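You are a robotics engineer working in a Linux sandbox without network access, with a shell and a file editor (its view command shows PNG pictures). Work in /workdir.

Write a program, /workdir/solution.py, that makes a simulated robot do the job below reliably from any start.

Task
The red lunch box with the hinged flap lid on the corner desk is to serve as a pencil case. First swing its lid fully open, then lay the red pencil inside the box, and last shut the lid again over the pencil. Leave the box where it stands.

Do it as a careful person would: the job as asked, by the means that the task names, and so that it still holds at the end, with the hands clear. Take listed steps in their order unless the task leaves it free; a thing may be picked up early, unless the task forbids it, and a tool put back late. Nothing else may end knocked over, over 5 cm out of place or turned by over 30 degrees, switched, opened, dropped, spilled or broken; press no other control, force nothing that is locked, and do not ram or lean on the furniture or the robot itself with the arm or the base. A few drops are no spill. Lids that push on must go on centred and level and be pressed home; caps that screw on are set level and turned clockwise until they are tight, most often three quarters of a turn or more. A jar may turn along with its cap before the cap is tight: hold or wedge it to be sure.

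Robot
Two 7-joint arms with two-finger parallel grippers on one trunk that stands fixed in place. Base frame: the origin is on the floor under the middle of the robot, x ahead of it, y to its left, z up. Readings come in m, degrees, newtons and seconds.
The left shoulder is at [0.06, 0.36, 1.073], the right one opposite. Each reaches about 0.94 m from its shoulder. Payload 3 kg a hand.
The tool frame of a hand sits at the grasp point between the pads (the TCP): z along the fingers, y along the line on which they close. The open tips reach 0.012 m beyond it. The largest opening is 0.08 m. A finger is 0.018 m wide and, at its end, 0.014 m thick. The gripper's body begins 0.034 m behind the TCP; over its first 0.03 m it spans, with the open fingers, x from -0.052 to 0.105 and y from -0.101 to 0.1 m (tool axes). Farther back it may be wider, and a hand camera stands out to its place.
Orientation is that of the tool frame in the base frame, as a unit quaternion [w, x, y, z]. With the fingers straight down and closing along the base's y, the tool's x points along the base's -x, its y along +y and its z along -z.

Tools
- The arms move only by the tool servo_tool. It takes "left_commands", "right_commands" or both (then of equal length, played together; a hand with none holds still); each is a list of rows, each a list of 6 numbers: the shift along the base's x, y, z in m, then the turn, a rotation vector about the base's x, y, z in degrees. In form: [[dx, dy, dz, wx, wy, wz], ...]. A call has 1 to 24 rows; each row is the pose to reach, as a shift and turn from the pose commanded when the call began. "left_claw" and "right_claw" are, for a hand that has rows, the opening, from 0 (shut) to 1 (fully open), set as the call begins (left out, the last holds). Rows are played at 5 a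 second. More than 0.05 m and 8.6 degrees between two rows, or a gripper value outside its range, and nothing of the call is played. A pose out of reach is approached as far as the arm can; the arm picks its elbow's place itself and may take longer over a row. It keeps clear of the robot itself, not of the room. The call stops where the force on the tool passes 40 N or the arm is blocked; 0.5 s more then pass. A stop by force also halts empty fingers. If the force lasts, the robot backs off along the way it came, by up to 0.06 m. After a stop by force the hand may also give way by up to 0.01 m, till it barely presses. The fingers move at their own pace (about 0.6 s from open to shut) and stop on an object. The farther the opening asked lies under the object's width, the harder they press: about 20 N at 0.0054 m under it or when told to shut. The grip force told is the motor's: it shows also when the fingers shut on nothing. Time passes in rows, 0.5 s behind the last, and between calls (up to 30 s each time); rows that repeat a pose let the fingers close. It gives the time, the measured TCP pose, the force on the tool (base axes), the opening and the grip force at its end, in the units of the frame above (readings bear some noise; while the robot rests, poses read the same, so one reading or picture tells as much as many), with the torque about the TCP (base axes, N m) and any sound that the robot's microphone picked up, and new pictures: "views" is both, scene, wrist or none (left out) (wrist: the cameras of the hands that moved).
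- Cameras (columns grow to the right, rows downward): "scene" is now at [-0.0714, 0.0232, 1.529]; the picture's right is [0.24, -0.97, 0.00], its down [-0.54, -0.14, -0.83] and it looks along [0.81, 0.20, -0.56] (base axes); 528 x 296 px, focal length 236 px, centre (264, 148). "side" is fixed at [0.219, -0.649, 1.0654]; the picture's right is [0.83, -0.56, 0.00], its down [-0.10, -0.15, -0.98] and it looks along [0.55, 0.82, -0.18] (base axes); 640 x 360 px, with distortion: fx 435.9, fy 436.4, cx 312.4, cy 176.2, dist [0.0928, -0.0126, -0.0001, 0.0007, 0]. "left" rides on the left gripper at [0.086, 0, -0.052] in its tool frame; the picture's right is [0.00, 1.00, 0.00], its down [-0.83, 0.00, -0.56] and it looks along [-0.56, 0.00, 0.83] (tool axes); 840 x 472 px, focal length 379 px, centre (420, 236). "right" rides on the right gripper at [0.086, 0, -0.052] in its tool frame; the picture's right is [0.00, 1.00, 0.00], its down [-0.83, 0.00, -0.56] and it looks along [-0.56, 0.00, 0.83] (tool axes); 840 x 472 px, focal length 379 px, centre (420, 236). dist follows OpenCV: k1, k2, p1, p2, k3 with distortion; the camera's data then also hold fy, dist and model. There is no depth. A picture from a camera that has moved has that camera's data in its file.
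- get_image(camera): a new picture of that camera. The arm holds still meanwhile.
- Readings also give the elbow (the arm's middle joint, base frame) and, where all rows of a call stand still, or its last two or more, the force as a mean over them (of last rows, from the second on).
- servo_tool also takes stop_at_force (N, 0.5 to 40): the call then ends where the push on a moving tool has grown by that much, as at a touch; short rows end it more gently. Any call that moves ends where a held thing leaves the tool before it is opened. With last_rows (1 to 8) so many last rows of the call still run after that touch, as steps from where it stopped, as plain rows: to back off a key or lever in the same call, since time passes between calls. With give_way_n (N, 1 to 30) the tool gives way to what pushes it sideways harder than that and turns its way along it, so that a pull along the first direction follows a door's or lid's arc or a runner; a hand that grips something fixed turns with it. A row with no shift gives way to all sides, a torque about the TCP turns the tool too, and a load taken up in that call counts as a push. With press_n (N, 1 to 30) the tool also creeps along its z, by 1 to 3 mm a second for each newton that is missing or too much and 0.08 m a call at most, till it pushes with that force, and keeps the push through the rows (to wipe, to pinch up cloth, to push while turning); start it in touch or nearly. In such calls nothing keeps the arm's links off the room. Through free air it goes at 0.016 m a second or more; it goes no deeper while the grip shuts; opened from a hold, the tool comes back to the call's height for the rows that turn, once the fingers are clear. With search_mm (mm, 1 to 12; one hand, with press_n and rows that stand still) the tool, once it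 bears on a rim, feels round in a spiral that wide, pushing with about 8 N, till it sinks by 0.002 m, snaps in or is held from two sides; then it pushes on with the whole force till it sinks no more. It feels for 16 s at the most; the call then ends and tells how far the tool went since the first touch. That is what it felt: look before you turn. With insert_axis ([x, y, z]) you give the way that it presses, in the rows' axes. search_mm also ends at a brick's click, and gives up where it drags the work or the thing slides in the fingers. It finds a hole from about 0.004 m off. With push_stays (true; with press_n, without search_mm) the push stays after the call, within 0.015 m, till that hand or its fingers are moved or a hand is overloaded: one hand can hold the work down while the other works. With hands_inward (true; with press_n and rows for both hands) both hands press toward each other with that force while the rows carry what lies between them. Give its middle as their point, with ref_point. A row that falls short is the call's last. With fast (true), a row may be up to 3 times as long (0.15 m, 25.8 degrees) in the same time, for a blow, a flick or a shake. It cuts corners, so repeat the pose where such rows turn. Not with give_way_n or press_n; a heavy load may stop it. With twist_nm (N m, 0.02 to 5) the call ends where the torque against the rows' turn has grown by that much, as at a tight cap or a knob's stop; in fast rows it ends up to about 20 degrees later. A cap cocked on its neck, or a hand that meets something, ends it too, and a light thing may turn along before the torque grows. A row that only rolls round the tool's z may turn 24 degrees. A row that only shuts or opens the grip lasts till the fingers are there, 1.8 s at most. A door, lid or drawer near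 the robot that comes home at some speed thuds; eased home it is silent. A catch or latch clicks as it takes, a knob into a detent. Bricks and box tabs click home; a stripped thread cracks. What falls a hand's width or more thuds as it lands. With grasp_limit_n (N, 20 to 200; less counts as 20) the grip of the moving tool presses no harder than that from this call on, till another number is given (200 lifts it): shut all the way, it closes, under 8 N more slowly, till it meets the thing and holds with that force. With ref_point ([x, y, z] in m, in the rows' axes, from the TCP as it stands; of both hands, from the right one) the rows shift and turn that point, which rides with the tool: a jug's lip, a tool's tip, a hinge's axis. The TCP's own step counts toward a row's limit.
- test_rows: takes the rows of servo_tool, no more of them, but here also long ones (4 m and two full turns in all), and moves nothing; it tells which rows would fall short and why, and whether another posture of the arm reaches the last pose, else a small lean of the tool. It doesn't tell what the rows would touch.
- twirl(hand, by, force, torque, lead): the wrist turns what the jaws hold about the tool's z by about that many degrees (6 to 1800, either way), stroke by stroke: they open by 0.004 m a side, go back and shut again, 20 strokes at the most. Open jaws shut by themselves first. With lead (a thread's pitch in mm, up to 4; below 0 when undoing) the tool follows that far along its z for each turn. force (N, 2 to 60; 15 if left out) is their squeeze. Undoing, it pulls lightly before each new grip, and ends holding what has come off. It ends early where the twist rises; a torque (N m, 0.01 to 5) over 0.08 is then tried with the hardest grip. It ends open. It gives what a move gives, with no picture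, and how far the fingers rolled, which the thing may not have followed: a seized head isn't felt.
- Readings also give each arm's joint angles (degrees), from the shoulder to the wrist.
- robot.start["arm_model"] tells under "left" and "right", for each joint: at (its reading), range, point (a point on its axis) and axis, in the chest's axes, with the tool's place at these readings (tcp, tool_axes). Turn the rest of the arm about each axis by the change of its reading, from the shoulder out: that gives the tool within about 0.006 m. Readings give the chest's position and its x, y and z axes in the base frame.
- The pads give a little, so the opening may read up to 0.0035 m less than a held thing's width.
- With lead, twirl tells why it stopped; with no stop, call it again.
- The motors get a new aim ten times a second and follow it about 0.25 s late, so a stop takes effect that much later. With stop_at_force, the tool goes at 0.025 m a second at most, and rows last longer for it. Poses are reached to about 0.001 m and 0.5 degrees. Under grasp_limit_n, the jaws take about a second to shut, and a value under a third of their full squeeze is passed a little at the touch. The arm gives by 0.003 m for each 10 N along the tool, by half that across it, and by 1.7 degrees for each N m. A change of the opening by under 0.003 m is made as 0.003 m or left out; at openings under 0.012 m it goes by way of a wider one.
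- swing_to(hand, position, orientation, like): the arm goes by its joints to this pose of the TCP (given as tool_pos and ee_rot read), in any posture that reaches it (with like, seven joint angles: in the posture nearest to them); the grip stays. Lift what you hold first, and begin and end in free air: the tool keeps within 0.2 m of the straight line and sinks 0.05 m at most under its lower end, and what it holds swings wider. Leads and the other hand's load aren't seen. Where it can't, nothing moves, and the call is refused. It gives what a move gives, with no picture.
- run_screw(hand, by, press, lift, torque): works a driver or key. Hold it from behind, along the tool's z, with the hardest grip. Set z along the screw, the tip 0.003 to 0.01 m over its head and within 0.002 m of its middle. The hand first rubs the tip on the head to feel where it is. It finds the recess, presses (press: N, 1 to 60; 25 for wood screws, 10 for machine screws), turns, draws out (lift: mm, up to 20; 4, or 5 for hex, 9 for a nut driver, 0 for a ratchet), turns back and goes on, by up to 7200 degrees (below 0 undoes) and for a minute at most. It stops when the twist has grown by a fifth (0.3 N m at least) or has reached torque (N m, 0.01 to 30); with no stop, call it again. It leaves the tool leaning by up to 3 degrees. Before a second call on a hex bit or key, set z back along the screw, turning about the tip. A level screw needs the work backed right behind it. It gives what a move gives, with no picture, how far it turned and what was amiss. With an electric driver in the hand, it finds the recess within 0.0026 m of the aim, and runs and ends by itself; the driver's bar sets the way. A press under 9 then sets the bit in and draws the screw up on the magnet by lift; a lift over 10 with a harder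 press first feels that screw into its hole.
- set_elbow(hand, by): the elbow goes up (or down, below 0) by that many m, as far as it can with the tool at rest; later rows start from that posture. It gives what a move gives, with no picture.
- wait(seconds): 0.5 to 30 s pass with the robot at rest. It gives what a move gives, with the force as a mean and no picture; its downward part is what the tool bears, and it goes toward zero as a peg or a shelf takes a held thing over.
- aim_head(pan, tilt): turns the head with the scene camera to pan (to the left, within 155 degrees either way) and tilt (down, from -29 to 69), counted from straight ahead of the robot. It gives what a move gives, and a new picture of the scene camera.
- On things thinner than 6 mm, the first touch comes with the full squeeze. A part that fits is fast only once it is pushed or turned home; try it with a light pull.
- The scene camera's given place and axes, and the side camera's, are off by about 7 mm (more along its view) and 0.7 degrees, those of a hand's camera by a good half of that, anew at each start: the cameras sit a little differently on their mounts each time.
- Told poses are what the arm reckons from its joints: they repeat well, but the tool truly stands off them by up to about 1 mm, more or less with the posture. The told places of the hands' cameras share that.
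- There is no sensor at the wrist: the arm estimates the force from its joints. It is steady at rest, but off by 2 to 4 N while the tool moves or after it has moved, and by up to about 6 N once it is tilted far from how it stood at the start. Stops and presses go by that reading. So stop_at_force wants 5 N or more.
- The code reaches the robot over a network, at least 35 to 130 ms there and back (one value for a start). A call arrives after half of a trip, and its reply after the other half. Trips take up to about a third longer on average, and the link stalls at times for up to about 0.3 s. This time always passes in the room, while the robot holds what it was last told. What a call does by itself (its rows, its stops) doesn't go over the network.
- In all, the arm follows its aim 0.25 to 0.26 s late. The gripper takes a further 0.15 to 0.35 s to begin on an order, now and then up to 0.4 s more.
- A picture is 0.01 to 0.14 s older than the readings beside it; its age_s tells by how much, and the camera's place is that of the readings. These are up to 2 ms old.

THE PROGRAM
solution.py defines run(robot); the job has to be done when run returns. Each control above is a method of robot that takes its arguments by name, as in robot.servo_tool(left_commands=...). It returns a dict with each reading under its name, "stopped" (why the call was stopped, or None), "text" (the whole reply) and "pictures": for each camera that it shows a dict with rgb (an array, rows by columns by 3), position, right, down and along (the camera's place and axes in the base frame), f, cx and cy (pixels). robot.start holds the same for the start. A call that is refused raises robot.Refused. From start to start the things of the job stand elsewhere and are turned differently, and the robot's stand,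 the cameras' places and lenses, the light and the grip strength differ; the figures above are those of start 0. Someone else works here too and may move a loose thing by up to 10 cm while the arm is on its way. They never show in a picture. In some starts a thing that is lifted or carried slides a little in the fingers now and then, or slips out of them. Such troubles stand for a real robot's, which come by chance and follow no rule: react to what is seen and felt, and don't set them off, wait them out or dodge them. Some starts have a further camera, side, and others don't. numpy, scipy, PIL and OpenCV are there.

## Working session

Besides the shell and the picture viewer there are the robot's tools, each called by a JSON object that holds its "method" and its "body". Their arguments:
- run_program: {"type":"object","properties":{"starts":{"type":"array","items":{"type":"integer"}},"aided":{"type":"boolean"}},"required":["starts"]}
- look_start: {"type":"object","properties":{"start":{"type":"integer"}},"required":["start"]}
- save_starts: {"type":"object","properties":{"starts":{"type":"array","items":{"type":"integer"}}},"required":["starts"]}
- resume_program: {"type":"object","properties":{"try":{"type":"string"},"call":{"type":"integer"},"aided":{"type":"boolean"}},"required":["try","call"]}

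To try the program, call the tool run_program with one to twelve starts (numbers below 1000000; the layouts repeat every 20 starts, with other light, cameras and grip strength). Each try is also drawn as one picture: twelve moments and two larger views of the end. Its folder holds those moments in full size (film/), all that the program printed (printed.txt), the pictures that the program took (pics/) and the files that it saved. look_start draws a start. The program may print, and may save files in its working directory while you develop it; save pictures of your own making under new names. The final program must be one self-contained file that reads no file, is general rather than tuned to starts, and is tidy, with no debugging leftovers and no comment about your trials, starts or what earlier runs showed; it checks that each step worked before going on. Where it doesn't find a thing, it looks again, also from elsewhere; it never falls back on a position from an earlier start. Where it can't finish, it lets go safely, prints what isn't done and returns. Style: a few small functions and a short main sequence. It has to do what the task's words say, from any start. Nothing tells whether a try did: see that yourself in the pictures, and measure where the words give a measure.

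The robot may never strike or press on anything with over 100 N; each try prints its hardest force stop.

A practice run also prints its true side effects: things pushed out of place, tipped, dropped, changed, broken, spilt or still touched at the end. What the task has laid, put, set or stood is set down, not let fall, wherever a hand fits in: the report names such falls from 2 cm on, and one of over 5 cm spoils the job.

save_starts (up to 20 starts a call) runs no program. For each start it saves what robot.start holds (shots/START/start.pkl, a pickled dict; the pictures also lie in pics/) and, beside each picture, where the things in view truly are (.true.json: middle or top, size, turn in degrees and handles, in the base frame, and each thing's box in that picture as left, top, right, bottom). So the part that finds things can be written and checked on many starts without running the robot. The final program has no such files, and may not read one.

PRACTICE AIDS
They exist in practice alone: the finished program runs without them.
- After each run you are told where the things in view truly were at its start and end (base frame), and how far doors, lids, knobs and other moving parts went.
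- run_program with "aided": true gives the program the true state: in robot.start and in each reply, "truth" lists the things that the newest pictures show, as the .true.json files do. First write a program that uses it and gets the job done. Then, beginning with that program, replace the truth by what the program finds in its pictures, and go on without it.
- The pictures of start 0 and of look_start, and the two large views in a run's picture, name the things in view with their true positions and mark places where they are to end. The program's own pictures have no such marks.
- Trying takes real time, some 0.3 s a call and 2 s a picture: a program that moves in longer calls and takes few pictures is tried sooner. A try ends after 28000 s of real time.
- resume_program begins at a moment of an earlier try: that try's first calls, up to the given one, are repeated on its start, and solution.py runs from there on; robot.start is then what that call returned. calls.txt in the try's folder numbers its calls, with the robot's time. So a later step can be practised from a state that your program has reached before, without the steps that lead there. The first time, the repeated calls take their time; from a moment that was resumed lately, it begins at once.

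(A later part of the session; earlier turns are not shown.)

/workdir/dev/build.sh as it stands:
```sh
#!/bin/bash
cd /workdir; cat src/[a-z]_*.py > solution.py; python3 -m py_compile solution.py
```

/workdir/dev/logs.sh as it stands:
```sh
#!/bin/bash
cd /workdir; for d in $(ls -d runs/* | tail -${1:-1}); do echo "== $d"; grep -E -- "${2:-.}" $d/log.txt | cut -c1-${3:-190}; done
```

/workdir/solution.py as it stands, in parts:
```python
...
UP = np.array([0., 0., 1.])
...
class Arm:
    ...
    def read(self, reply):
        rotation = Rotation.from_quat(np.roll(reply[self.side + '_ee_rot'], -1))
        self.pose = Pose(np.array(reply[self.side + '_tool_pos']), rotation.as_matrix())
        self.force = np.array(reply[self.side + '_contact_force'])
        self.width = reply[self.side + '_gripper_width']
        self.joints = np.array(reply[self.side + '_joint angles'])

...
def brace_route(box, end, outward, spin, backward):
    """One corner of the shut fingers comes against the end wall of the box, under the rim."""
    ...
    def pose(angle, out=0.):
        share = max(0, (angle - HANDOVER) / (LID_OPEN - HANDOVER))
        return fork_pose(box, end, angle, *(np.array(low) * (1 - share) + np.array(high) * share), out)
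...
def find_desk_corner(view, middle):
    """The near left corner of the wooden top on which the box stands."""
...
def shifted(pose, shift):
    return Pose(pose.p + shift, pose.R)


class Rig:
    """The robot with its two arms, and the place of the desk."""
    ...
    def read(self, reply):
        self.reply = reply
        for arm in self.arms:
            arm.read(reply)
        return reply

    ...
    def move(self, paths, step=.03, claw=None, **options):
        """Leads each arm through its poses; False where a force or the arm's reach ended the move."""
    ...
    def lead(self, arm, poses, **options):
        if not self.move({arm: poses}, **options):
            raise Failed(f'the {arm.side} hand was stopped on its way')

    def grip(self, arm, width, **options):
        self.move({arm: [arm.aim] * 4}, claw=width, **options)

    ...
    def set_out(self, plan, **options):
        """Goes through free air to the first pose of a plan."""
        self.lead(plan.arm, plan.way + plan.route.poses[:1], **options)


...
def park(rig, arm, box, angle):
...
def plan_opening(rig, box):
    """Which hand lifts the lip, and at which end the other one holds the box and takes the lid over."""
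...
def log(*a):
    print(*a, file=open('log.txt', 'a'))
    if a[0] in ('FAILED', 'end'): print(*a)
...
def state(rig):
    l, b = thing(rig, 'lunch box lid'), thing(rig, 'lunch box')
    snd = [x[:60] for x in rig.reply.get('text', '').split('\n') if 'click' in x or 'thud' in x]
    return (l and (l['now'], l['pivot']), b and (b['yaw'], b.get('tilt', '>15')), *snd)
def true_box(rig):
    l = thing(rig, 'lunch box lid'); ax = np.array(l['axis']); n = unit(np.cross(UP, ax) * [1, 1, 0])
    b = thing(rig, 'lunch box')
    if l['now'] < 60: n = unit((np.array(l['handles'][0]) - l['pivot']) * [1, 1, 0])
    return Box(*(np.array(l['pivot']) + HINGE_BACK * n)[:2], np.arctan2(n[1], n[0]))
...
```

```bash
cd /workdir; bash dev/logs.sh 2 | grep -v -E ' 0.000 0 H|^park '
```

```text
== runs/039_start15
plan right [-0.33  0.94  0.  ] 0.008 (0, 1, 1) 0.02 (38, 30, 10)
  0.031 0.003 0 H [-4.6 26.2  1.4] L [  4.6 -27.5  -1.1] 0.0584 ((0.0, [0.638, -0.174, 0.775]), (112.0, 1))
  0.032 0.006 0 H [-4.2 24.8  3.9] L [  4.6 -24.9  -0.4] 0.0583 ((0.0, [0.638, -0.174, 0.775]), (112.0, 0))
  0.033 0.009 0 H [-3.8 26.3  6.6] L [  4.4 -25.9  -0.5] 0.0583 ((0.0, [0.638, -0.174, 0.775]), (113.0, 0))
  0.034 0.010 1 H [-3.2 25.6  6.6] L [  3.5 -24.6  -1.4] 0.0583 ((0.0, [0.637, -0.174, 0.775]), (113.0, 1))
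   !! stopped in row 2 (right hand): the held thing left the tool; the commanded pose is now the measured one []
  0.035 0.010 2 H [ 0.1 14.2  7.3] L [  0.4 -16.3  -5.9] 0.05 ((-0.0, [0.636, -0.184, 0.775]), (120.0, 0))
  0.037 0.011 3 H [-2.5 17.4 10.5] L [  3.3 -15.9  -9. ] 0.05 ((-0.0, [0.636, -0.184, 0.775]), (120.0, 0))
  0.039 0.011 4 H [-3.6 20.  12.7] L [  4.3 -18.7 -10.1] 0.05 ((-0.0, [0.636, -0.184, 0.775]), (120.0, 0))
  0.041 0.012 5 H [-3.9 22.4 12.2] L [  6.4 -21.4 -11.8] 0.05 ((-0.0, [0.634, -0.186, 0.775]), (120.0, 0))
   !! stopped in row 3 (left hand): the force on the tool passed its limit at 40 N (the readings are from after the stop) (hand on the other arm); the commanded pose is now the measured one 
  0.043 0.013 6 H [-4.4 23.2 10.7] L [  4.4 -24.4  -9.1] 0.05 ((-0.0, [0.637, -0.194, 0.775]), (123.0, 0))
  0.045 0.013 7 H [-5.6 25.2 12.1] L [  5.9 -23.9 -11.2] 0.05 ((-0.0, [0.637, -0.194, 0.775]), (123.0, 0))
  0.046 0.014 8 H [-5.6 26.8 12.9] L [  6.  -25.4 -11.1] 0.05 ((-0.0, [0.638, -0.196, 0.775]), (124.0, 0))
  0.046 0.014 9 H [-5.6 26.3 13. ] L [  6.4 -24.2 -11.8] 0.05 ((-0.0, [0.638, -0.196, 0.775]), (124.0, 0))
  0.000 0.004 9 H [ 0.9  0.3 -1.2] L [ 1.7  1.8 -0.9] 0.05 ((-0.0, [0.638, -0.197, 0.775]), (125.0, 0))
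FAILED catch
end ((-0.0, [0.638, -0.197, 0.775]), (125.0, 0))
== runs/039_start2
plan right [-0.96  0.27 -0.  ] 0.01 (0, 1, 1) 0.02 (38, 30, 10)
  0.022 0.003 0 H [-3.6 26.   5.1] L [  4.1 -26.7  -0.5] 0.0587 ((0.1, [0.782, -0.046, 0.775]), (-20.0, 1))
  0.023 0.006 0 H [-2.4 24.6  7.9] L [  3.7 -25.8  -0.4] 0.0587 ((0.1, [0.783, -0.046, 0.775]), (-20.0, 1))
  0.024 0.009 0 H [-1.4 22.9  9.8] L [  2.6 -25.1  -0.5] 0.0587 ((0.1, [0.783, -0.045, 0.775]), (-20.0, 1))
  0.026 0.010 1 H [-1.5 23.5  8.7] L [  2.5 -25.7  -8.2] 0.0587 ((0.1, [0.782, -0.044, 0.776]), (-21.0, 1))
   !! stopped in row 2 (right hand): the held thing left the tool; the commanded pose is now the measured one []
  0.028 0.010 2 H [-2.9 12.   5.8] L [  3.9 -12.6  -5.9] 0.0495 ((-0.0, [0.81, -0.041, 0.775]), (-37.0, 0))
  0.030 0.011 3 H [-4.4 15.8  8.5] L [  4.9 -16.3  -9. ] 0.0495 ((-0.0, [0.81, -0.041, 0.775]), (-37.0, 0))
  0.032 0.011 4 H [-6.1 16.6  7.1] L [  6.2 -15.9  -9. ] 0.0495 ((-0.0, [0.81, -0.041, 0.775]), (-37.0, 0))
  0.034 0.012 5 H [-8.9 20.2 12.3] L [  9.7 -18.2  -6.9] 0.0495 ((-0.0, [0.811, -0.041, 0.775]), (-37.0, 0))
  0.036 0.013 6 H [-9.5 18.6 10.6] L [ 11.4 -17.6  -7.1] 0.0495 ((-0.0, [0.814, -0.042, 0.775]), (-38.0, 0))
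  0.038 0.013 7 H [-11.3  15.7   9.5] L [ 12.7 -13.9  -2.6] 0.0495 ((-0.0, [0.817, -0.043, 0.775]), (-38.0, 0))
  0.000 0.004 7 H [ 1.4 -1.8 -0.8] L [-0.5  0.4 -0.3] 0.0495 ((-0.0, [0.818, -0.043, 0.775]), (-38.0, 0))
FAILED catch
end ((-0.0, [0.817, -0.042, 0.775]), (-37.0, 0))
```

```bash
cd /workdir; cat > dev/e33.py <<'E'
def run(robot):
    rig = Rig(robot); box = true_box(rig)
    rig.corner = find_desk_corner(robot.start['pictures']['scene'], box.middle)
    for arm in rig.arms: park(rig, arm, box, 0)
    score, end, hook, brace = plan_opening(rig, box)
    lifter, holder = hook.arm, brace.arm
    rig.set_out(hook, claw=.08)
    rig.lead(lifter, hook.route.poses[1:2], step=.02); rig.lead(lifter, hook.route.poses[2:3], step=.004)
    rig.grip(lifter, .05, grasp_limit_n=200)
    rig.set_out(brace, claw=0)
    inward = .35 * box.front - end; B = np.array([box.front, end, UP])
    for o in TESTS:
        route = brace_route(box, end, *o[:3]); top = shifted(route.poses[2], UP * o[3])
        if not rig.move({holder: [shifted(top, .025 * end)], lifter: [hook.route.poses[2]]}): continue
        rig.move({holder: [top]}, step=.005); rest = holder.force.copy(); push = .012; out = []
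        corner = min((np.array([x, y, .012]) for x in (-.009, .009) for y in (-.014, .014)), key=lambda v: end @ top.R @ v)
        def strain(sink):
            rig.move({lifter: [shifted(hook.route.poses[2], -.4 * push * inward)], holder: [shifted(top, .6 * push * inward - .004 * end - sink * UP)]}, step=.002)
            return B @ (holder.force - rest)
        f = strain(0)
        for k in range(2):
            push += np.clip((20 - f[1]) / 1000, -.005, .01); f = strain(0)
        for sink in (.004, .008, .011):
            f = strain(sink); push += np.clip((20 - f[1]) / 1500, -.002, .002)
            out.append(f'{np.round(f).astype(int)} {np.round(B @ (holder.pose.p + holder.pose.R @ corner - box.hinge) * 1000).astype(int)}')
        log(o, np.round(top.R.T @ (-end * .989 + UP * .148), 2), *out, lifter.width, state(rig)[1])
        rig.move({holder: [shifted(top, .025 * end - .008 * UP)], lifter: [hook.route.poses[2]]}, step=.005)
        if lifter.width < .052: break
    rig.grip(lifter, .08)
TESTS = [(32, 0, 18, 0), (32, 0, 0, 0), (32, 15, 10, 0), (32, 30, 10, 0), (38, 30, 10, 0), (25, 30, 10, 0), (32, -15, 10, 0), (45, 60, 10, 0), (30, 90, 0, 0), (45, 90, 10, 0), (32, 0, 18, -.003), (32, 0, 18, .003)]
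E
bash dev/build.sh; cat dev/e33.py >> solution.py
```

```text
(no output)
```

{"method": "run_program", "body": {"starts": [16], "aided": true}}

```text
start 16: the program ran to its end; ended at 42 s after 17 calls; force stops 0; side effects: lunch box is still touched; picture: runs/040_start16/film.png
truly, at the start (base frame, m): lunch box lid middle [0.716, 0.039, 0.797], turned to -0.0 degrees (shut 0.0, open 105.0); pencil middle [0.71, 0.287, 0.734], turned 149.0 degrees; circuit sketch middle [0.707, 0.264, 0.73], its own corners [[0.599, 0.282, 0.73], [0.681, 0.158, 0.73], [0.814, 0.246, 0.73], [0.733, 0.37, 0.73]], 100% lying open
truly, at the end (base frame, m): lunch box lid middle [0.723, 0.026, 0.797], turned to -0.0 degrees (shut 0.0, open 105.0); pencil middle [0.71, 0.287, 0.734], turned 149.0 degrees; lunch box middle [0.725, 0.024, 0.752], turned -140.0 degrees; timing sketch middle [0.763, 0.032, 0.73], its own corners [[0.743, -0.121, 0.73], [0.893, -0.051, 0.73], [0.782, 0.184, 0.73], [0.633, 0.114, 0.731]], 100% lying open; circuit sketch middle [0.707, 0.264, 0.73], its own corners [[0.599, 0.282, 0.73], [0.681, 0.158, 0.73], [0.814, 0.246, 0.73], [0.733, 0.37, 0.73]], 100% lying open; test wire middle [0.934, 0.284, 0.731]; mug middle [0.947, 0.282, 0.773], turned 170.0 degrees; mug cover middle [0.965, 0.279, 0.834], turned 0.0 degrees; memory card box middle [0.819, 0.431, 0.741], turned 20.0 degrees; coaster middle [0.819, 0.431, 0.732], turned 0.0 degrees; pen middle [0.971, -0.1, 0.734], turned 0.0 degrees
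truly, parts that move: lunch box lid turns from 0 (shut) to 105 (open) degrees: -0 at the start, -0 to -0 on the way, -0 at the end
```

```bash
cd /workdir; bash dev/logs.sh 1 | grep -v -E ' 0.000 0 H|^park '
```

```text
== runs/040_start16
   !! stopped in row 2 (left hand): the held thing left the tool; the commanded pose is now the measured one []
(32, 0, 18, 0) [-0.05 -0.91  0.4 ] [ 1 15  2] [115  93 -11] [ 2 16  4] [117  92 -13] [ 1  0 -1] [115  86 -17] 0.05 (-138.0, 0)
```

```bash
cd /workdir; python3 - <<'E'
s=open('/workdir/dev/e33.py').read()
s=s.replace("top = shifted(route.poses[2], UP * o[3])","top = shifted(route.poses[2], UP * o[3] - box.front * o[4])")
s=s[:s.index('TESTS = ')]+"""TESTS = [(32, 0, 18, -.001, .012), (32, 0, 18, .002, .012), (32, 0, 18, -.005, .012), (32, 0, 0, 0, .012), (32, 15, 10, 0, .012), (32, 30, 10, 0, .012), (38, 30, 10, 0, .012), (25, 30, 10, 0, .012), (32, -15, 10, 0, .012), (45, 60, 10, 0, .012), (45, 90, 10, 0, .012), (32, 0, 18, -.001, .006), (32, 0, 18, -.001, 0)]
"""
open('/workdir/dev/e33.py','w').write(s)
E
bash dev/build.sh; cat dev/e33.py >> solution.py
```

```text
(no output)
```

{"method": "run_program", "body": {"starts": [16], "aided": true}}

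```text
start 16: the program ran to its end; ended at 137 s after 89 calls; force stops 0; side effects: none; picture: runs/041_start16/film.png
truly, at the start (base frame, m): lunch box lid middle [0.716, 0.039, 0.797], turned to -0.0 degrees (shut 0.0, open 105.0); pencil middle [0.71, 0.287, 0.734], turned 149.0 degrees; circuit sketch middle [0.707, 0.264, 0.73], its own corners [[0.599, 0.282, 0.73], [0.681, 0.158, 0.73], [0.814, 0.246, 0.73], [0.733, 0.37, 0.73]], 100% lying open
truly, at the end (base frame, m): lunch box lid middle [0.714, 0.034, 0.801], turned to 2.6 degrees (shut 0.0, open 105.0); pencil middle [0.71, 0.287, 0.734], turned 149.0 degrees; lunch box middle [0.715, 0.032, 0.752], turned -150.0 degrees; timing sketch middle [0.761, 0.027, 0.73], its own corners [[0.741, -0.126, 0.73], [0.89, -0.056, 0.73], [0.78, 0.18, 0.73], [0.631, 0.11, 0.731]], 100% lying open; circuit sketch middle [0.707, 0.264, 0.73], its own corners [[0.599, 0.282, 0.73], [0.681, 0.158, 0.73], [0.814, 0.246, 0.73], [0.733, 0.37, 0.73]], 100% lying open; test wire middle [0.934, 0.284, 0.731]; mug middle [0.947, 0.282, 0.773], turned 170.0 degrees; mug cover middle [0.965, 0.279, 0.834], turned 0.0 degrees; memory card box middle [0.819, 0.431, 0.741], turned 20.0 degrees; coaster middle [0.819, 0.431, 0.732], turned 0.0 degrees; pen middle [0.971, -0.1, 0.734], turned 0.0 degrees
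truly, parts that move: lunch box lid turns from 0 (shut) to 105 (open) degrees: -0 at the start, -0 to 3 on the way, 2.6 at the end
```

```bash
cd /workdir; bash dev/logs.sh 1 | grep -v -E ' 0.000 0 H|^park '
```

```text
== runs/041_start16
(32, 0, 18, -0.001, 0.012) [-0.05 -0.91  0.4 ] [-6 20  4] [ 98  99 -11] [-7 23 12] [ 98  98 -11] [-3 19 14] [ 99  99 -13] 0.0587 (-152.0, 0)
(32, 0, 18, 0.002, 0.012) [-0.05 -0.91  0.4 ] [-6 21  5] [ 98 100  -8] [-8 20 10] [ 98 100 -10] [-6 22 15] [ 98 100 -10] 0.0576 (-152.0, 0)
(32, 0, 18, -0.005, 0.012) [-0.05 -0.91  0.4 ] [-7 19  3] [ 97 100 -16] [-6 20  6] [ 98  99 -18] [-6 19  8] [ 98  99 -20] 0.0554 (-151.0, 1)
(32, 0, 0, 0, 0.012) [-0.   -0.92  0.4 ] [-9 20  5] [ 98  98 -10] [-7 22 10] [ 98  97 -12] [-7 18 12] [ 98  97 -15] 0.0554 (-150.0, 0)
(32, 15, 10, 0, 0.012) [-0.26 -0.88  0.4 ] [-8 22 11] [99 98 -8] [-9 22 15] [99 98 -8] [-7 21 16] [ 99  98 -11] 0.0554 (-150.0, 0)
(32, 30, 10, 0, 0.012) [-0.48 -0.78  0.4 ] [-8 20  9] [99 98 -8] [-7 22 16] [98 97 -8] [-6 22 15] [ 99  97 -10] 0.0554 (-150.0, 0)
(38, 30, 10, 0, 0.012) [-0.46 -0.74  0.49] [-7 20 11] [98 98 -7] [-7 22 16] [99 97 -8] [-4 21 14] [100  98 -12] 0.0554 (-150.0, 0)
(25, 30, 10, 0, 0.012) [-0.5  -0.82  0.29] [-10  21  11] [98 98 -7] [-8 22 16] [98 98 -8] [-6 20 15] [ 99  97 -11] 0.0554 (-150.0, 0)
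(32, -15, 10, 0, 0.012) [ 0.21 -0.89  0.4 ] [-7 21 12] [98 99 -7] [-8 23 18] [99 99 -8] [-5 18 16] [ 99  99 -11] 0.0554 (-150.0, 0)
   !! stopped in row 5 (left hand): the held thing left the tool; the commanded pose is now the measured one []
```

```bash
cd /workdir; python3 - <<'E'
s=open('/workdir/dev/e33.py').read()
s=s.replace("(.004, .008, .011):","(.004, .007, .0095, .012, .0145, .017, .02):").replace("for k in range(2):","for k in range(1):")
s=s.replace("out.append(f'{np.round(f).astype(int)} {np.round(B @ (holder.pose.p + holder.pose.R @ corner - box.hinge) * 1000).astype(int)}')","c = B @ (holder.pose.p + holder.pose.R @ corner - box.hinge) * 1000; out.append(f'{f[0]:.0f},{f[1]:.0f},{f[2]:.0f}@{c[0]:.0f},{c[1]:.1f},{c[2]:.0f} ')")
s=s.replace("- .008 * UP)","- .015 * UP)")
s=s[:s.index('TESTS = ')]+"""TESTS = [(38, 30, 10, .003, .02), (38, 30, 10, .003, .012), (50, 60, 10, .003, .012), (38, 30, 10, .003, .006), (38, 30, 10, .003, 0)]
"""
open('/workdir/dev/e33.py','w').write(s)
E
bash dev/build.sh; cat dev/e33.py >> solution.py
```

```text
(no output)
```

{"method": "run_program", "body": {"starts": [15,13], "aided": true}}

```text
start 15: the program ran to its end; ended at 111 s after 69 calls; force stops 6, the hardest at 44 N; side effects: none; picture: runs/042_start15/film.png
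truly, at the start (base frame, m): lunch box lid middle [0.709, -0.141, 0.797], turned to -0.0 degrees (shut 0.0, open 105.0); pencil middle [0.654, 0.193, 0.734], turned -94.0 degrees; circuit sketch middle [0.657, 0.114, 0.73], its own corners [[0.549, 0.132, 0.73], [0.631, 0.008, 0.73], [0.764, 0.096, 0.73], [0.683, 0.22, 0.73]], 100% lying open
truly, at the end (base frame, m): lunch box lid middle [0.708, -0.141, 0.797], turned to -0.0 degrees (shut 0.0, open 105.0); pencil middle [0.653, 0.193, 0.734], turned -95.0 degrees; lunch box middle [0.705, -0.142, 0.752], turned 111.0 degrees; timing sketch middle [0.704, -0.111, 0.73], its own corners [[0.684, -0.263, 0.73], [0.834, -0.194, 0.73], [0.725, 0.042, 0.73], [0.575, -0.027, 0.731]], 100% lying open; circuit sketch middle [0.652, 0.116, 0.73], its own corners [[0.546, 0.14, 0.73], [0.62, 0.012, 0.73], [0.758, 0.091, 0.73], [0.685, 0.22, 0.73]], 100% lying open; pen middle [0.921, -0.25, 0.734], turned 0.0 degrees; test wire middle [0.884, 0.134, 0.731]; mug middle [0.897, 0.132, 0.773], turned 170.0 degrees; mug cover middle [0.915, 0.129, 0.834], turned 0.0 degrees; memory card box middle [0.769, 0.281, 0.741], turned 20.0 degrees; coaster middle [0.769, 0.281, 0.732], turned 0.0 degrees; fleece wrap middle [0.82, -0.511, 0.79], its own corners [[1.117, -0.591, 0.765], [0.635, -0.237, 0.658], [0.739, -0.497, 0.42], [1.018, -0.633, 0.594]], 17% lying open; office chair seat middle [0.965, -0.426, 0.556], turned to -0.0 degrees (shut 0.0, open 360.0)
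truly, parts that move: lunch box lid turns from 0 (shut) to 105 (open) degrees: -0 at the start, -0 to 0.1 on the way, -0 at the end; office chair seat turns from 0 (shut) to 360 (open) degrees: -0 at the start, -0 to -0 on the way, -0 at the end

start 13: the program ran to its end; ended at 41 s after 20 calls; force stops 1, the hardest at 40 N; side effects: none; picture: runs/042_start13/film.png
truly, at the start (base frame, m): lunch box lid middle [0.771, -0.162, 0.797], turned to -0.0 degrees (shut 0.0, open 105.0); pencil middle [0.767, 0.085, 0.734], turned -50.0 degrees; circuit sketch middle [0.707, 0.064, 0.73], its own corners [[0.599, 0.082, 0.73], [0.681, -0.042, 0.73], [0.814, 0.046, 0.73], [0.733, 0.17, 0.731]], 100% lying open; memory card box middle [0.819, 0.231, 0.741], turned 20.0 degrees
truly, at the end (base frame, m): lunch box lid middle [0.763, -0.154, 0.797], turned to -0.0 degrees (shut 0.0, open 105.0); pencil middle [0.767, 0.085, 0.734], turned -50.0 degrees; timing sketch middle [0.76, -0.165, 0.73], its own corners [[0.741, -0.317, 0.73], [0.89, -0.247, 0.73], [0.779, -0.012, 0.73], [0.63, -0.082, 0.731]], 100% lying open; lunch box middle [0.764, -0.152, 0.752], turned -14.0 degrees; pen middle [0.971, -0.3, 0.734], turned 0.0 degrees; circuit sketch middle [0.707, 0.064, 0.73], its own corners [[0.599, 0.082, 0.73], [0.681, -0.042, 0.73], [0.814, 0.046, 0.73], [0.733, 0.17, 0.731]], 100% lying open; fleece wrap middle [0.87, -0.561, 0.79], its own corners [[1.167, -0.641, 0.765], [0.685, -0.287, 0.658], [0.789, -0.547, 0.42], [1.068, -0.683, 0.594]], 17% lying open; test wire middle [0.934, 0.084, 0.731]; mug middle [0.947, 0.082, 0.773], turned 170.0 degrees; mug cover middle [0.965, 0.079, 0.834], turned 0.0 degrees; office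 chair seat middle [1.015, -0.476, 0.556], turned to -0.0 degrees (shut 0.0, open 360.0); memory card box middle [0.819, 0.231, 0.741], turned 20.0 degrees; coaster middle [0.819, 0.231, 0.732], turned 0.0 degrees
truly, parts that move: lunch box lid turns from 0 (shut) to 105 (open) degrees: -0 at the start, -0 to 0.1 on the way, -0 at the end; office chair seat turns from 0 (shut) to 360 (open) degrees: -0 at the start, -0 to -0 on the way, -0 at the end
```

```bash
cd /workdir; bash dev/logs.sh 2 . 300 | grep -v -E ' 0.000 0 H|^park '
```

```text
== runs/042_start13
   !! stopped in row 2 (left hand): the force on the tool passed its limit at 40 N (the readings are from after the stop); the commanded pose is now the measured one []
(38, 30, 10, 0.003, 0.02) [-0.46  0.74  0.49] -8,21,7@91,98.9,-5  -6,21,9@91,98.6,-6  -6,20,12@91,98.9,-6  -6,20,13@92,98.6,-8  -1,0,-1@92,100.9,-11  -9,25,15@92,97.5,-14  -8,21,15@92,98.3,-16  0.0574 (-15.0, 1)
   !! stopped in row 6 (right hand): the held thing left the tool; the commanded pose is now the measured one []
== runs/042_start15
   !! stopped in row 2 (left hand): the force on the tool passed its limit at 40 N (the readings are from after the stop); the commanded pose is now the measured one []
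   !! stopped in row 9 (left hand): the force on the tool passed its limit at 40 N (the readings are from after the stop); the commanded pose is now the measured one []
(38, 30, 10, 0.003, 0.02) [-0.46 -0.74  0.49] -11,18,8@90,97.0,-7  -13,20,13@90,96.4,-8  -13,20,14@91,96.1,-8  -11,18,14@91,96.1,-11  -2,-0,1@92,97.7,-12  -3,5,3@91,97.2,-14  -14,28,20@93,93.9,-17  0.0559 (112.0, 1)
(38, 30, 10, 0.003, 0.012) [-0.46 -0.74  0.49] -11,20,7@98,97.1,-7  -11,21,11@98,96.8,-8  -11,20,13@99,97.1,-9  -11,22,16@99,96.5,-10  -9,20,15@99,97.3,-12  -9,19,14@100,97.0,-15  -8,20,14@101,97.0,-18  0.0559 (112.0, 2)
   !! stopped in row 4 (left hand): the force on the tool passed its limit at 40 N (the readings are from after the stop); the commanded pose is now the measured one []
   !! stopped in row 2 (left hand): the force on the tool passed its limit at 40 N (the readings are from after the stop); the commanded pose is now the measured one []
   !! stopped in row 9 (left hand): the force on the tool passed its limit at 44 N (the readings are from after the stop); the commanded pose is now the measured one []
(50, 60, 10, 0.003, 0.012) [-0.66 -0.35  0.66] -10,20,13@99,99.0,-4  -12,20,18@99,99.0,-5  -11,19,21@100,98.9,-5  -15,21,26@100,98.5,-6  -13,19,30@100,98.4,-6  -3,4,1@100,99.7,-7  -3,3,-2@99,100.0,-10  0.0555 (111.0, 2)
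(38, 30, 10, 0.003, 0.006) [-0.46 -0.74  0.49] -11,20,6@105,98.4,-4  -11,20,9@105,98.1,-5  -11,20,11@106,98.1,-7  -11,20,13@107,98.0,-9  -10,21,14@107,97.9,-10  -9,20,15@108,98.5,-11  -9,21,18@108,98.2,-13  0.0559 (110.0, 2)
   !! stopped in row 2 (left hand): the force on the tool passed its limit at 40 N (the readings are from after the stop); the commanded pose is now the measured one []
(38, 30, 10, 0.003, 0) [-0.46 -0.74  0.49] -9,20,7@112,98.5,-5  -10,20,12@112,98.4,-5  -11,21,14@113,98.2,-6  -10,21,17@113,97.9,-7  -10,19,19@113,98.3,-8  -10,20,19@114,98.1,-9  2,-5,2@116,98.9,-18  0.0555 (112.0, 2)
```

```bash
cd /workdir; ls; wc -l src/*.py; cat src/a_geo.py src/b_arm.py
```

```text
__pycache__
dev
pics
runs
shots
solution.py
src
start0
   84 src/a_geo.py
  103 src/b_arm.py
   65 src/c_routes.py
   49 src/d_see.py
   76 src/e_move.py
  118 src/f_job.py
   17 src/z_dev.py
  512 total
"""Open the red lunch box, lay the red pencil in it and shut it again."""
from collections import namedtuple
from itertools import product

import cv2
import numpy as np
from scipy.optimize import least_squares
from scipy.spatial.transform import Rotation

UP = np.array([0., 0., 1.])
DESK = .73
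HINGE_Z, HINGE_BACK = .775, .071      # height of the hinge; how far it lies behind the box's middle
HALF_LONG, HALF_WIDE, CORNER = .105, .069, .03
LID_THICK, LID_OPEN = .03, 105
PENCIL_LONG = .142


class Failed(Exception):
    """A step that could not be done."""


# ---------------------------------------------------------------- geometry

def unit(v):
    return np.asarray(v, float) / np.linalg.norm(v)


def turn(axis, degrees):
    return Rotation.from_rotvec(unit(axis) * degrees, degrees=True).as_matrix()


def frame(z, x):
    """Tool axes with the fingers along z and the camera on the side of x."""
    z = unit(z)
    x = unit(x - z * np.dot(x, z))
    return np.column_stack([x, np.cross(z, x), z])


def lean(toward, degrees):
    """Turn that tips the top of an upright thing toward a level direction."""
    return turn(np.cross(UP, toward), degrees)


def block_distance(points, half, corner=0.):
    """Distance of points from a block about the origin whose upright edges are rounded."""
    d = abs(points) - half + [corner, corner, 0]
    side = np.linalg.norm(np.maximum(d[..., :2], 0), axis=-1) + np.minimum(d[..., :2].max(-1), 0) - corner
    return np.hypot(np.maximum(side, 0), np.maximum(d[..., 2], 0)) + np.minimum(np.maximum(side, d[..., 2]), 0)


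def rod_distance(points, a, b):
    along = np.clip((points - a) @ (b - a) / np.dot(b - a, b - a), 0, 1)
    return np.linalg.norm(points - a - along[..., None] * (b - a), axis=-1)


class Box:
    """Where the box stands: front points from the hinge to the lip, side along the hinge."""

    def __init__(self, x, y, heading):
        self.pose = np.array([x, y, heading])
        self.front = np.array([np.cos(heading), np.sin(heading), 0])
        self.side = np.cross(UP, self.front)
        self.middle = np.array([x, y, DESK])
        self.hinge = np.array([x, y, HINGE_Z]) - HINGE_BACK * self.front

    def lid_axes(self, angle):
        """Columns: from the hinge to the lip, along the hinge, out of the lid's top."""
        return lean(-self.front, angle) @ np.column_stack([self.front, self.side, UP])

    def distance(self, points, angle):
        base = (points - self.middle - .022 * UP) @ self.lid_axes(0)
        lid = (points - self.hinge) @ self.lid_axes(angle) - [HINGE_BACK, 0, LID_THICK / 2]
        return np.minimum(block_distance(base, np.array([HALF_WIDE, HALF_LONG, .022]), CORNER),
                          block_distance(lid, np.array([HALF_WIDE, HALF_LONG, LID_THICK / 2]), CORNER))


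def room_distance(points, corner):
    """Distance from the desk top and the furniture around it, which is placed from the desk's near left corner."""
    p = points - corner
    monitor = block_distance(p - [.49, -.12, .53], np.array([.355, .12, .22]))
    mug = rod_distance(p, np.array([.35, -.36, 0]), np.array([.35, -.36, .06])) - .075
    fleece = rod_distance(p, np.array([.06, -.77, -.03]), np.array([.5, -1.17, .2])) - .04
    chair = rod_distance(p, np.array([.28, -1.04, .15]), np.array([.56, -1.2, .22])) - .09
    return np.minimum.reduce([p[..., 2], monitor, mug, fleece, chair])


# ---------------------------------------------------------------- arms

# Balls (x, y, z, radius in the tool frame) that fill the palm, the camera and the wrist.
HAND = np.array([[0, y, z, r] for y in (-.08, -.04, 0, .04, .08) for z, r in ((-.056, .02), (-.08, .025))]
                + [[-.036, 0, -.064, .02], [.096, 0, -.066, .02], [.055, 0, -.085, .012],
                   [0, -.065, -.125, .028], [0, .065, -.125, .028]]
                + [[0, 0, z, .048] for z in (-.14, -.19, -.245)])
FINGERS = np.array([[0, y, -.006, .02] for y in (-.045, 0, .045)])
RADII = np.r_[[.085] * 4, [.07] * 4, [.06] * 2, HAND[:, 3], FINGERS[:, 3]]
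WRIST_REACH = .719

Pose = namedtuple('Pose', 'p R')
Route = namedtuple('Route', 'poses angles cost note')    # angles: of the lid, pose by pose
Plan = namedtuple('Plan', 'score arm way route postures')    # way: through free air to the route


class Arm:
    """One arm: its kinematics for many postures at once, its readings and its commanded pose."""

    def __init__(self, start, side):
        model, chest = start['arm_model'][side], np.array(start['chest position'])
        self.side = side
        self.zero, self.axes = np.array(model['at']), np.array(model['axis'])
        self.low, self.high = np.array(model['range']).T
        self.points = chest + model['point']
        self.tool = Pose(chest + model['tcp'], np.array(model['tool_axes']).T)
        self.read(start)
        self.aim = self.pose

    def read(self, reply):
        rotation = Rotation.from_quat(np.roll(reply[self.side + '_ee_rot'], -1))
        self.pose = Pose(np.array(reply[self.side + '_tool_pos']), rotation.as_matrix())
        self.force = np.array(reply[self.side + '_contact_force'])
        self.width = reply[self.side + '_gripper_width']
        self.joints = np.array(reply[self.side + '_joint angles'])

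    def forward(self, q):
        R, shift = np.tile(np.eye(3), (len(q), 1, 1)), np.zeros((len(q), 3))
        points, axes = [], []
        for point, axis, angles in zip(self.points, self.axes, (q - self.zero).T):
            points.append(R @ point + shift)
            axes.append(R @ axis)
            R = R @ Rotation.from_rotvec(np.outer(angles, axis), degrees=True).as_matrix()
            shift = points[-1] - R @ point
        return np.stack(points, 1), np.stack(axes, 1), Pose(R @ self.tool.p + shift, R @ self.tool.R)

    def inverse(self, q, goal, rounds):
        """Postures that reach the goals with the least motion from q, and how far they miss."""
        for _ in range(rounds):
            points, axes, tool = self.forward(q)
            twist = Rotation.from_matrix(goal.R @ tool.R.transpose(0, 2, 1)).as_rotvec()
            miss = np.hstack([goal.p - tool.p, .2 * twist])
            J = np.concatenate([np.cross(axes, tool.p[:, None] - points), .2 * axes], 2)
            step = np.degrees(J @ np.linalg.solve(J.transpose(0, 2, 1) @ J + 1e-4 * np.eye(6), miss[..., None]))
            q = np.clip(q + step[..., 0] / np.maximum(1, abs(step).max(1) / 25), self.low, self.high)
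        return q, np.linalg.norm(miss, axis=1)

    def balls(self, q):
        """Middles of the balls that fill the arm; their sizes are RADII."""
        points, axes, tool = self.forward(q)
        shoulder, elbow, wrist = points[:, 1], points[:, 3], points[:, 5]
        links = [shoulder + (elbow - shoulder) * s for s in (0, .33, .67, 1)]
        links += [elbow + (wrist - elbow) * s for s in (.25, .5, .75, 1)]
        links += [wrist + axes[:, 5] * s for s in (-.055, .055)]
        hand = tool.p[:, None] + np.vstack([HAND, FINGERS])[:, :3] @ tool.R.transpose(0, 2, 1)
        return np.concatenate([np.stack(links, 1), hand], 1)

    def leeway(self, q, box, angle, place, other, free):
        """Room left in each posture, in m; the hand may come close only where it is not to stay free."""
        balls = self.balls(q)
        body = slice(None if free else -len(FINGERS))
        reach = WRIST_REACH - np.linalg.norm(balls[:, 7] - balls[:, 0], axis=1)
        joint = np.minimum(q - self.low, self.high - q).min(1)
        pillar = rod_distance(balls[:, 6:], self.points[0] - .4 * UP, self.points[0]) - RADII[6:] - .12
        folded = np.linalg.norm(balls[:, 10:, None] - balls[:, None, 2:6], axis=3) - RADII[10:, None] - RADII[2:6]
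        apart = np.linalg.norm(balls[:, body, None] - other, axis=3) - RADII[body, None] - RADII
        room = (room_distance(balls, place) - RADII)[:, body]
        near = (box.distance(balls, angle) - RADII)[:, body]
        return np.minimum.reduce([2 * reach, joint / 500, pillar.min(1), folded.min((1, 2)) + .02, apart.min((1, 2)),
                                  room.min(1), near.min(1) + (-.005 if free else .015)])

    def plan(self, routes, box, place, other, start=None, handover=False):
        """The route, and the way to it, that leaves the most room; other: the other arm's balls."""
        start = self.joints if start is None else start
        seeds = [self.zero + [swivel, 0, -swivel, 0, 0, 0, roll] for swivel in (-60, 0, 60) for roll in (-170, -60, 50)]
        seeds = np.array([start] + seeds)
        chosen = np.repeat(np.arange(len(routes)), len(seeds))
        goals = [Pose(*(np.array(part)[chosen] for part in zip(*poses))) for poses in zip(*(r.poses for r in routes))]
        end, miss = self.inverse(np.tile(seeds, (len(routes), 1)), goals[0], 20)
        cost = np.array([r.cost for r in routes])[chosen] + abs(end - start).sum(1) * 1e-5
        way = [self.forward(start + (end - start) * s)[2] for s in np.linspace(0, 1, 13)[1:-1]]
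        angles = [routes[0].angles[0]] * len(way) + list(routes[0].angles)
        q, postures, score = np.tile(start, (len(end), 1)), [], np.where(miss < .001, .03, -1.)
        for i, (goal, angle) in enumerate(zip(way + goals, angles)):
            q, miss = self.inverse(q, goal, 4)
            postures.append(q)
            leeway = self.leeway(q, box, angle, place, other + 9 * (handover and i > len(way) + 2), free=i <= len(way))
            score = np.minimum(score, leeway - 5 * miss)
        best = np.argmax(score - cost)
        return Plan((score - cost)[best], self, [Pose(g.p[best], g.R[best]) for g in way], routes[chosen[best]],
                    [q[best] for q in postures[len(way):]])
```

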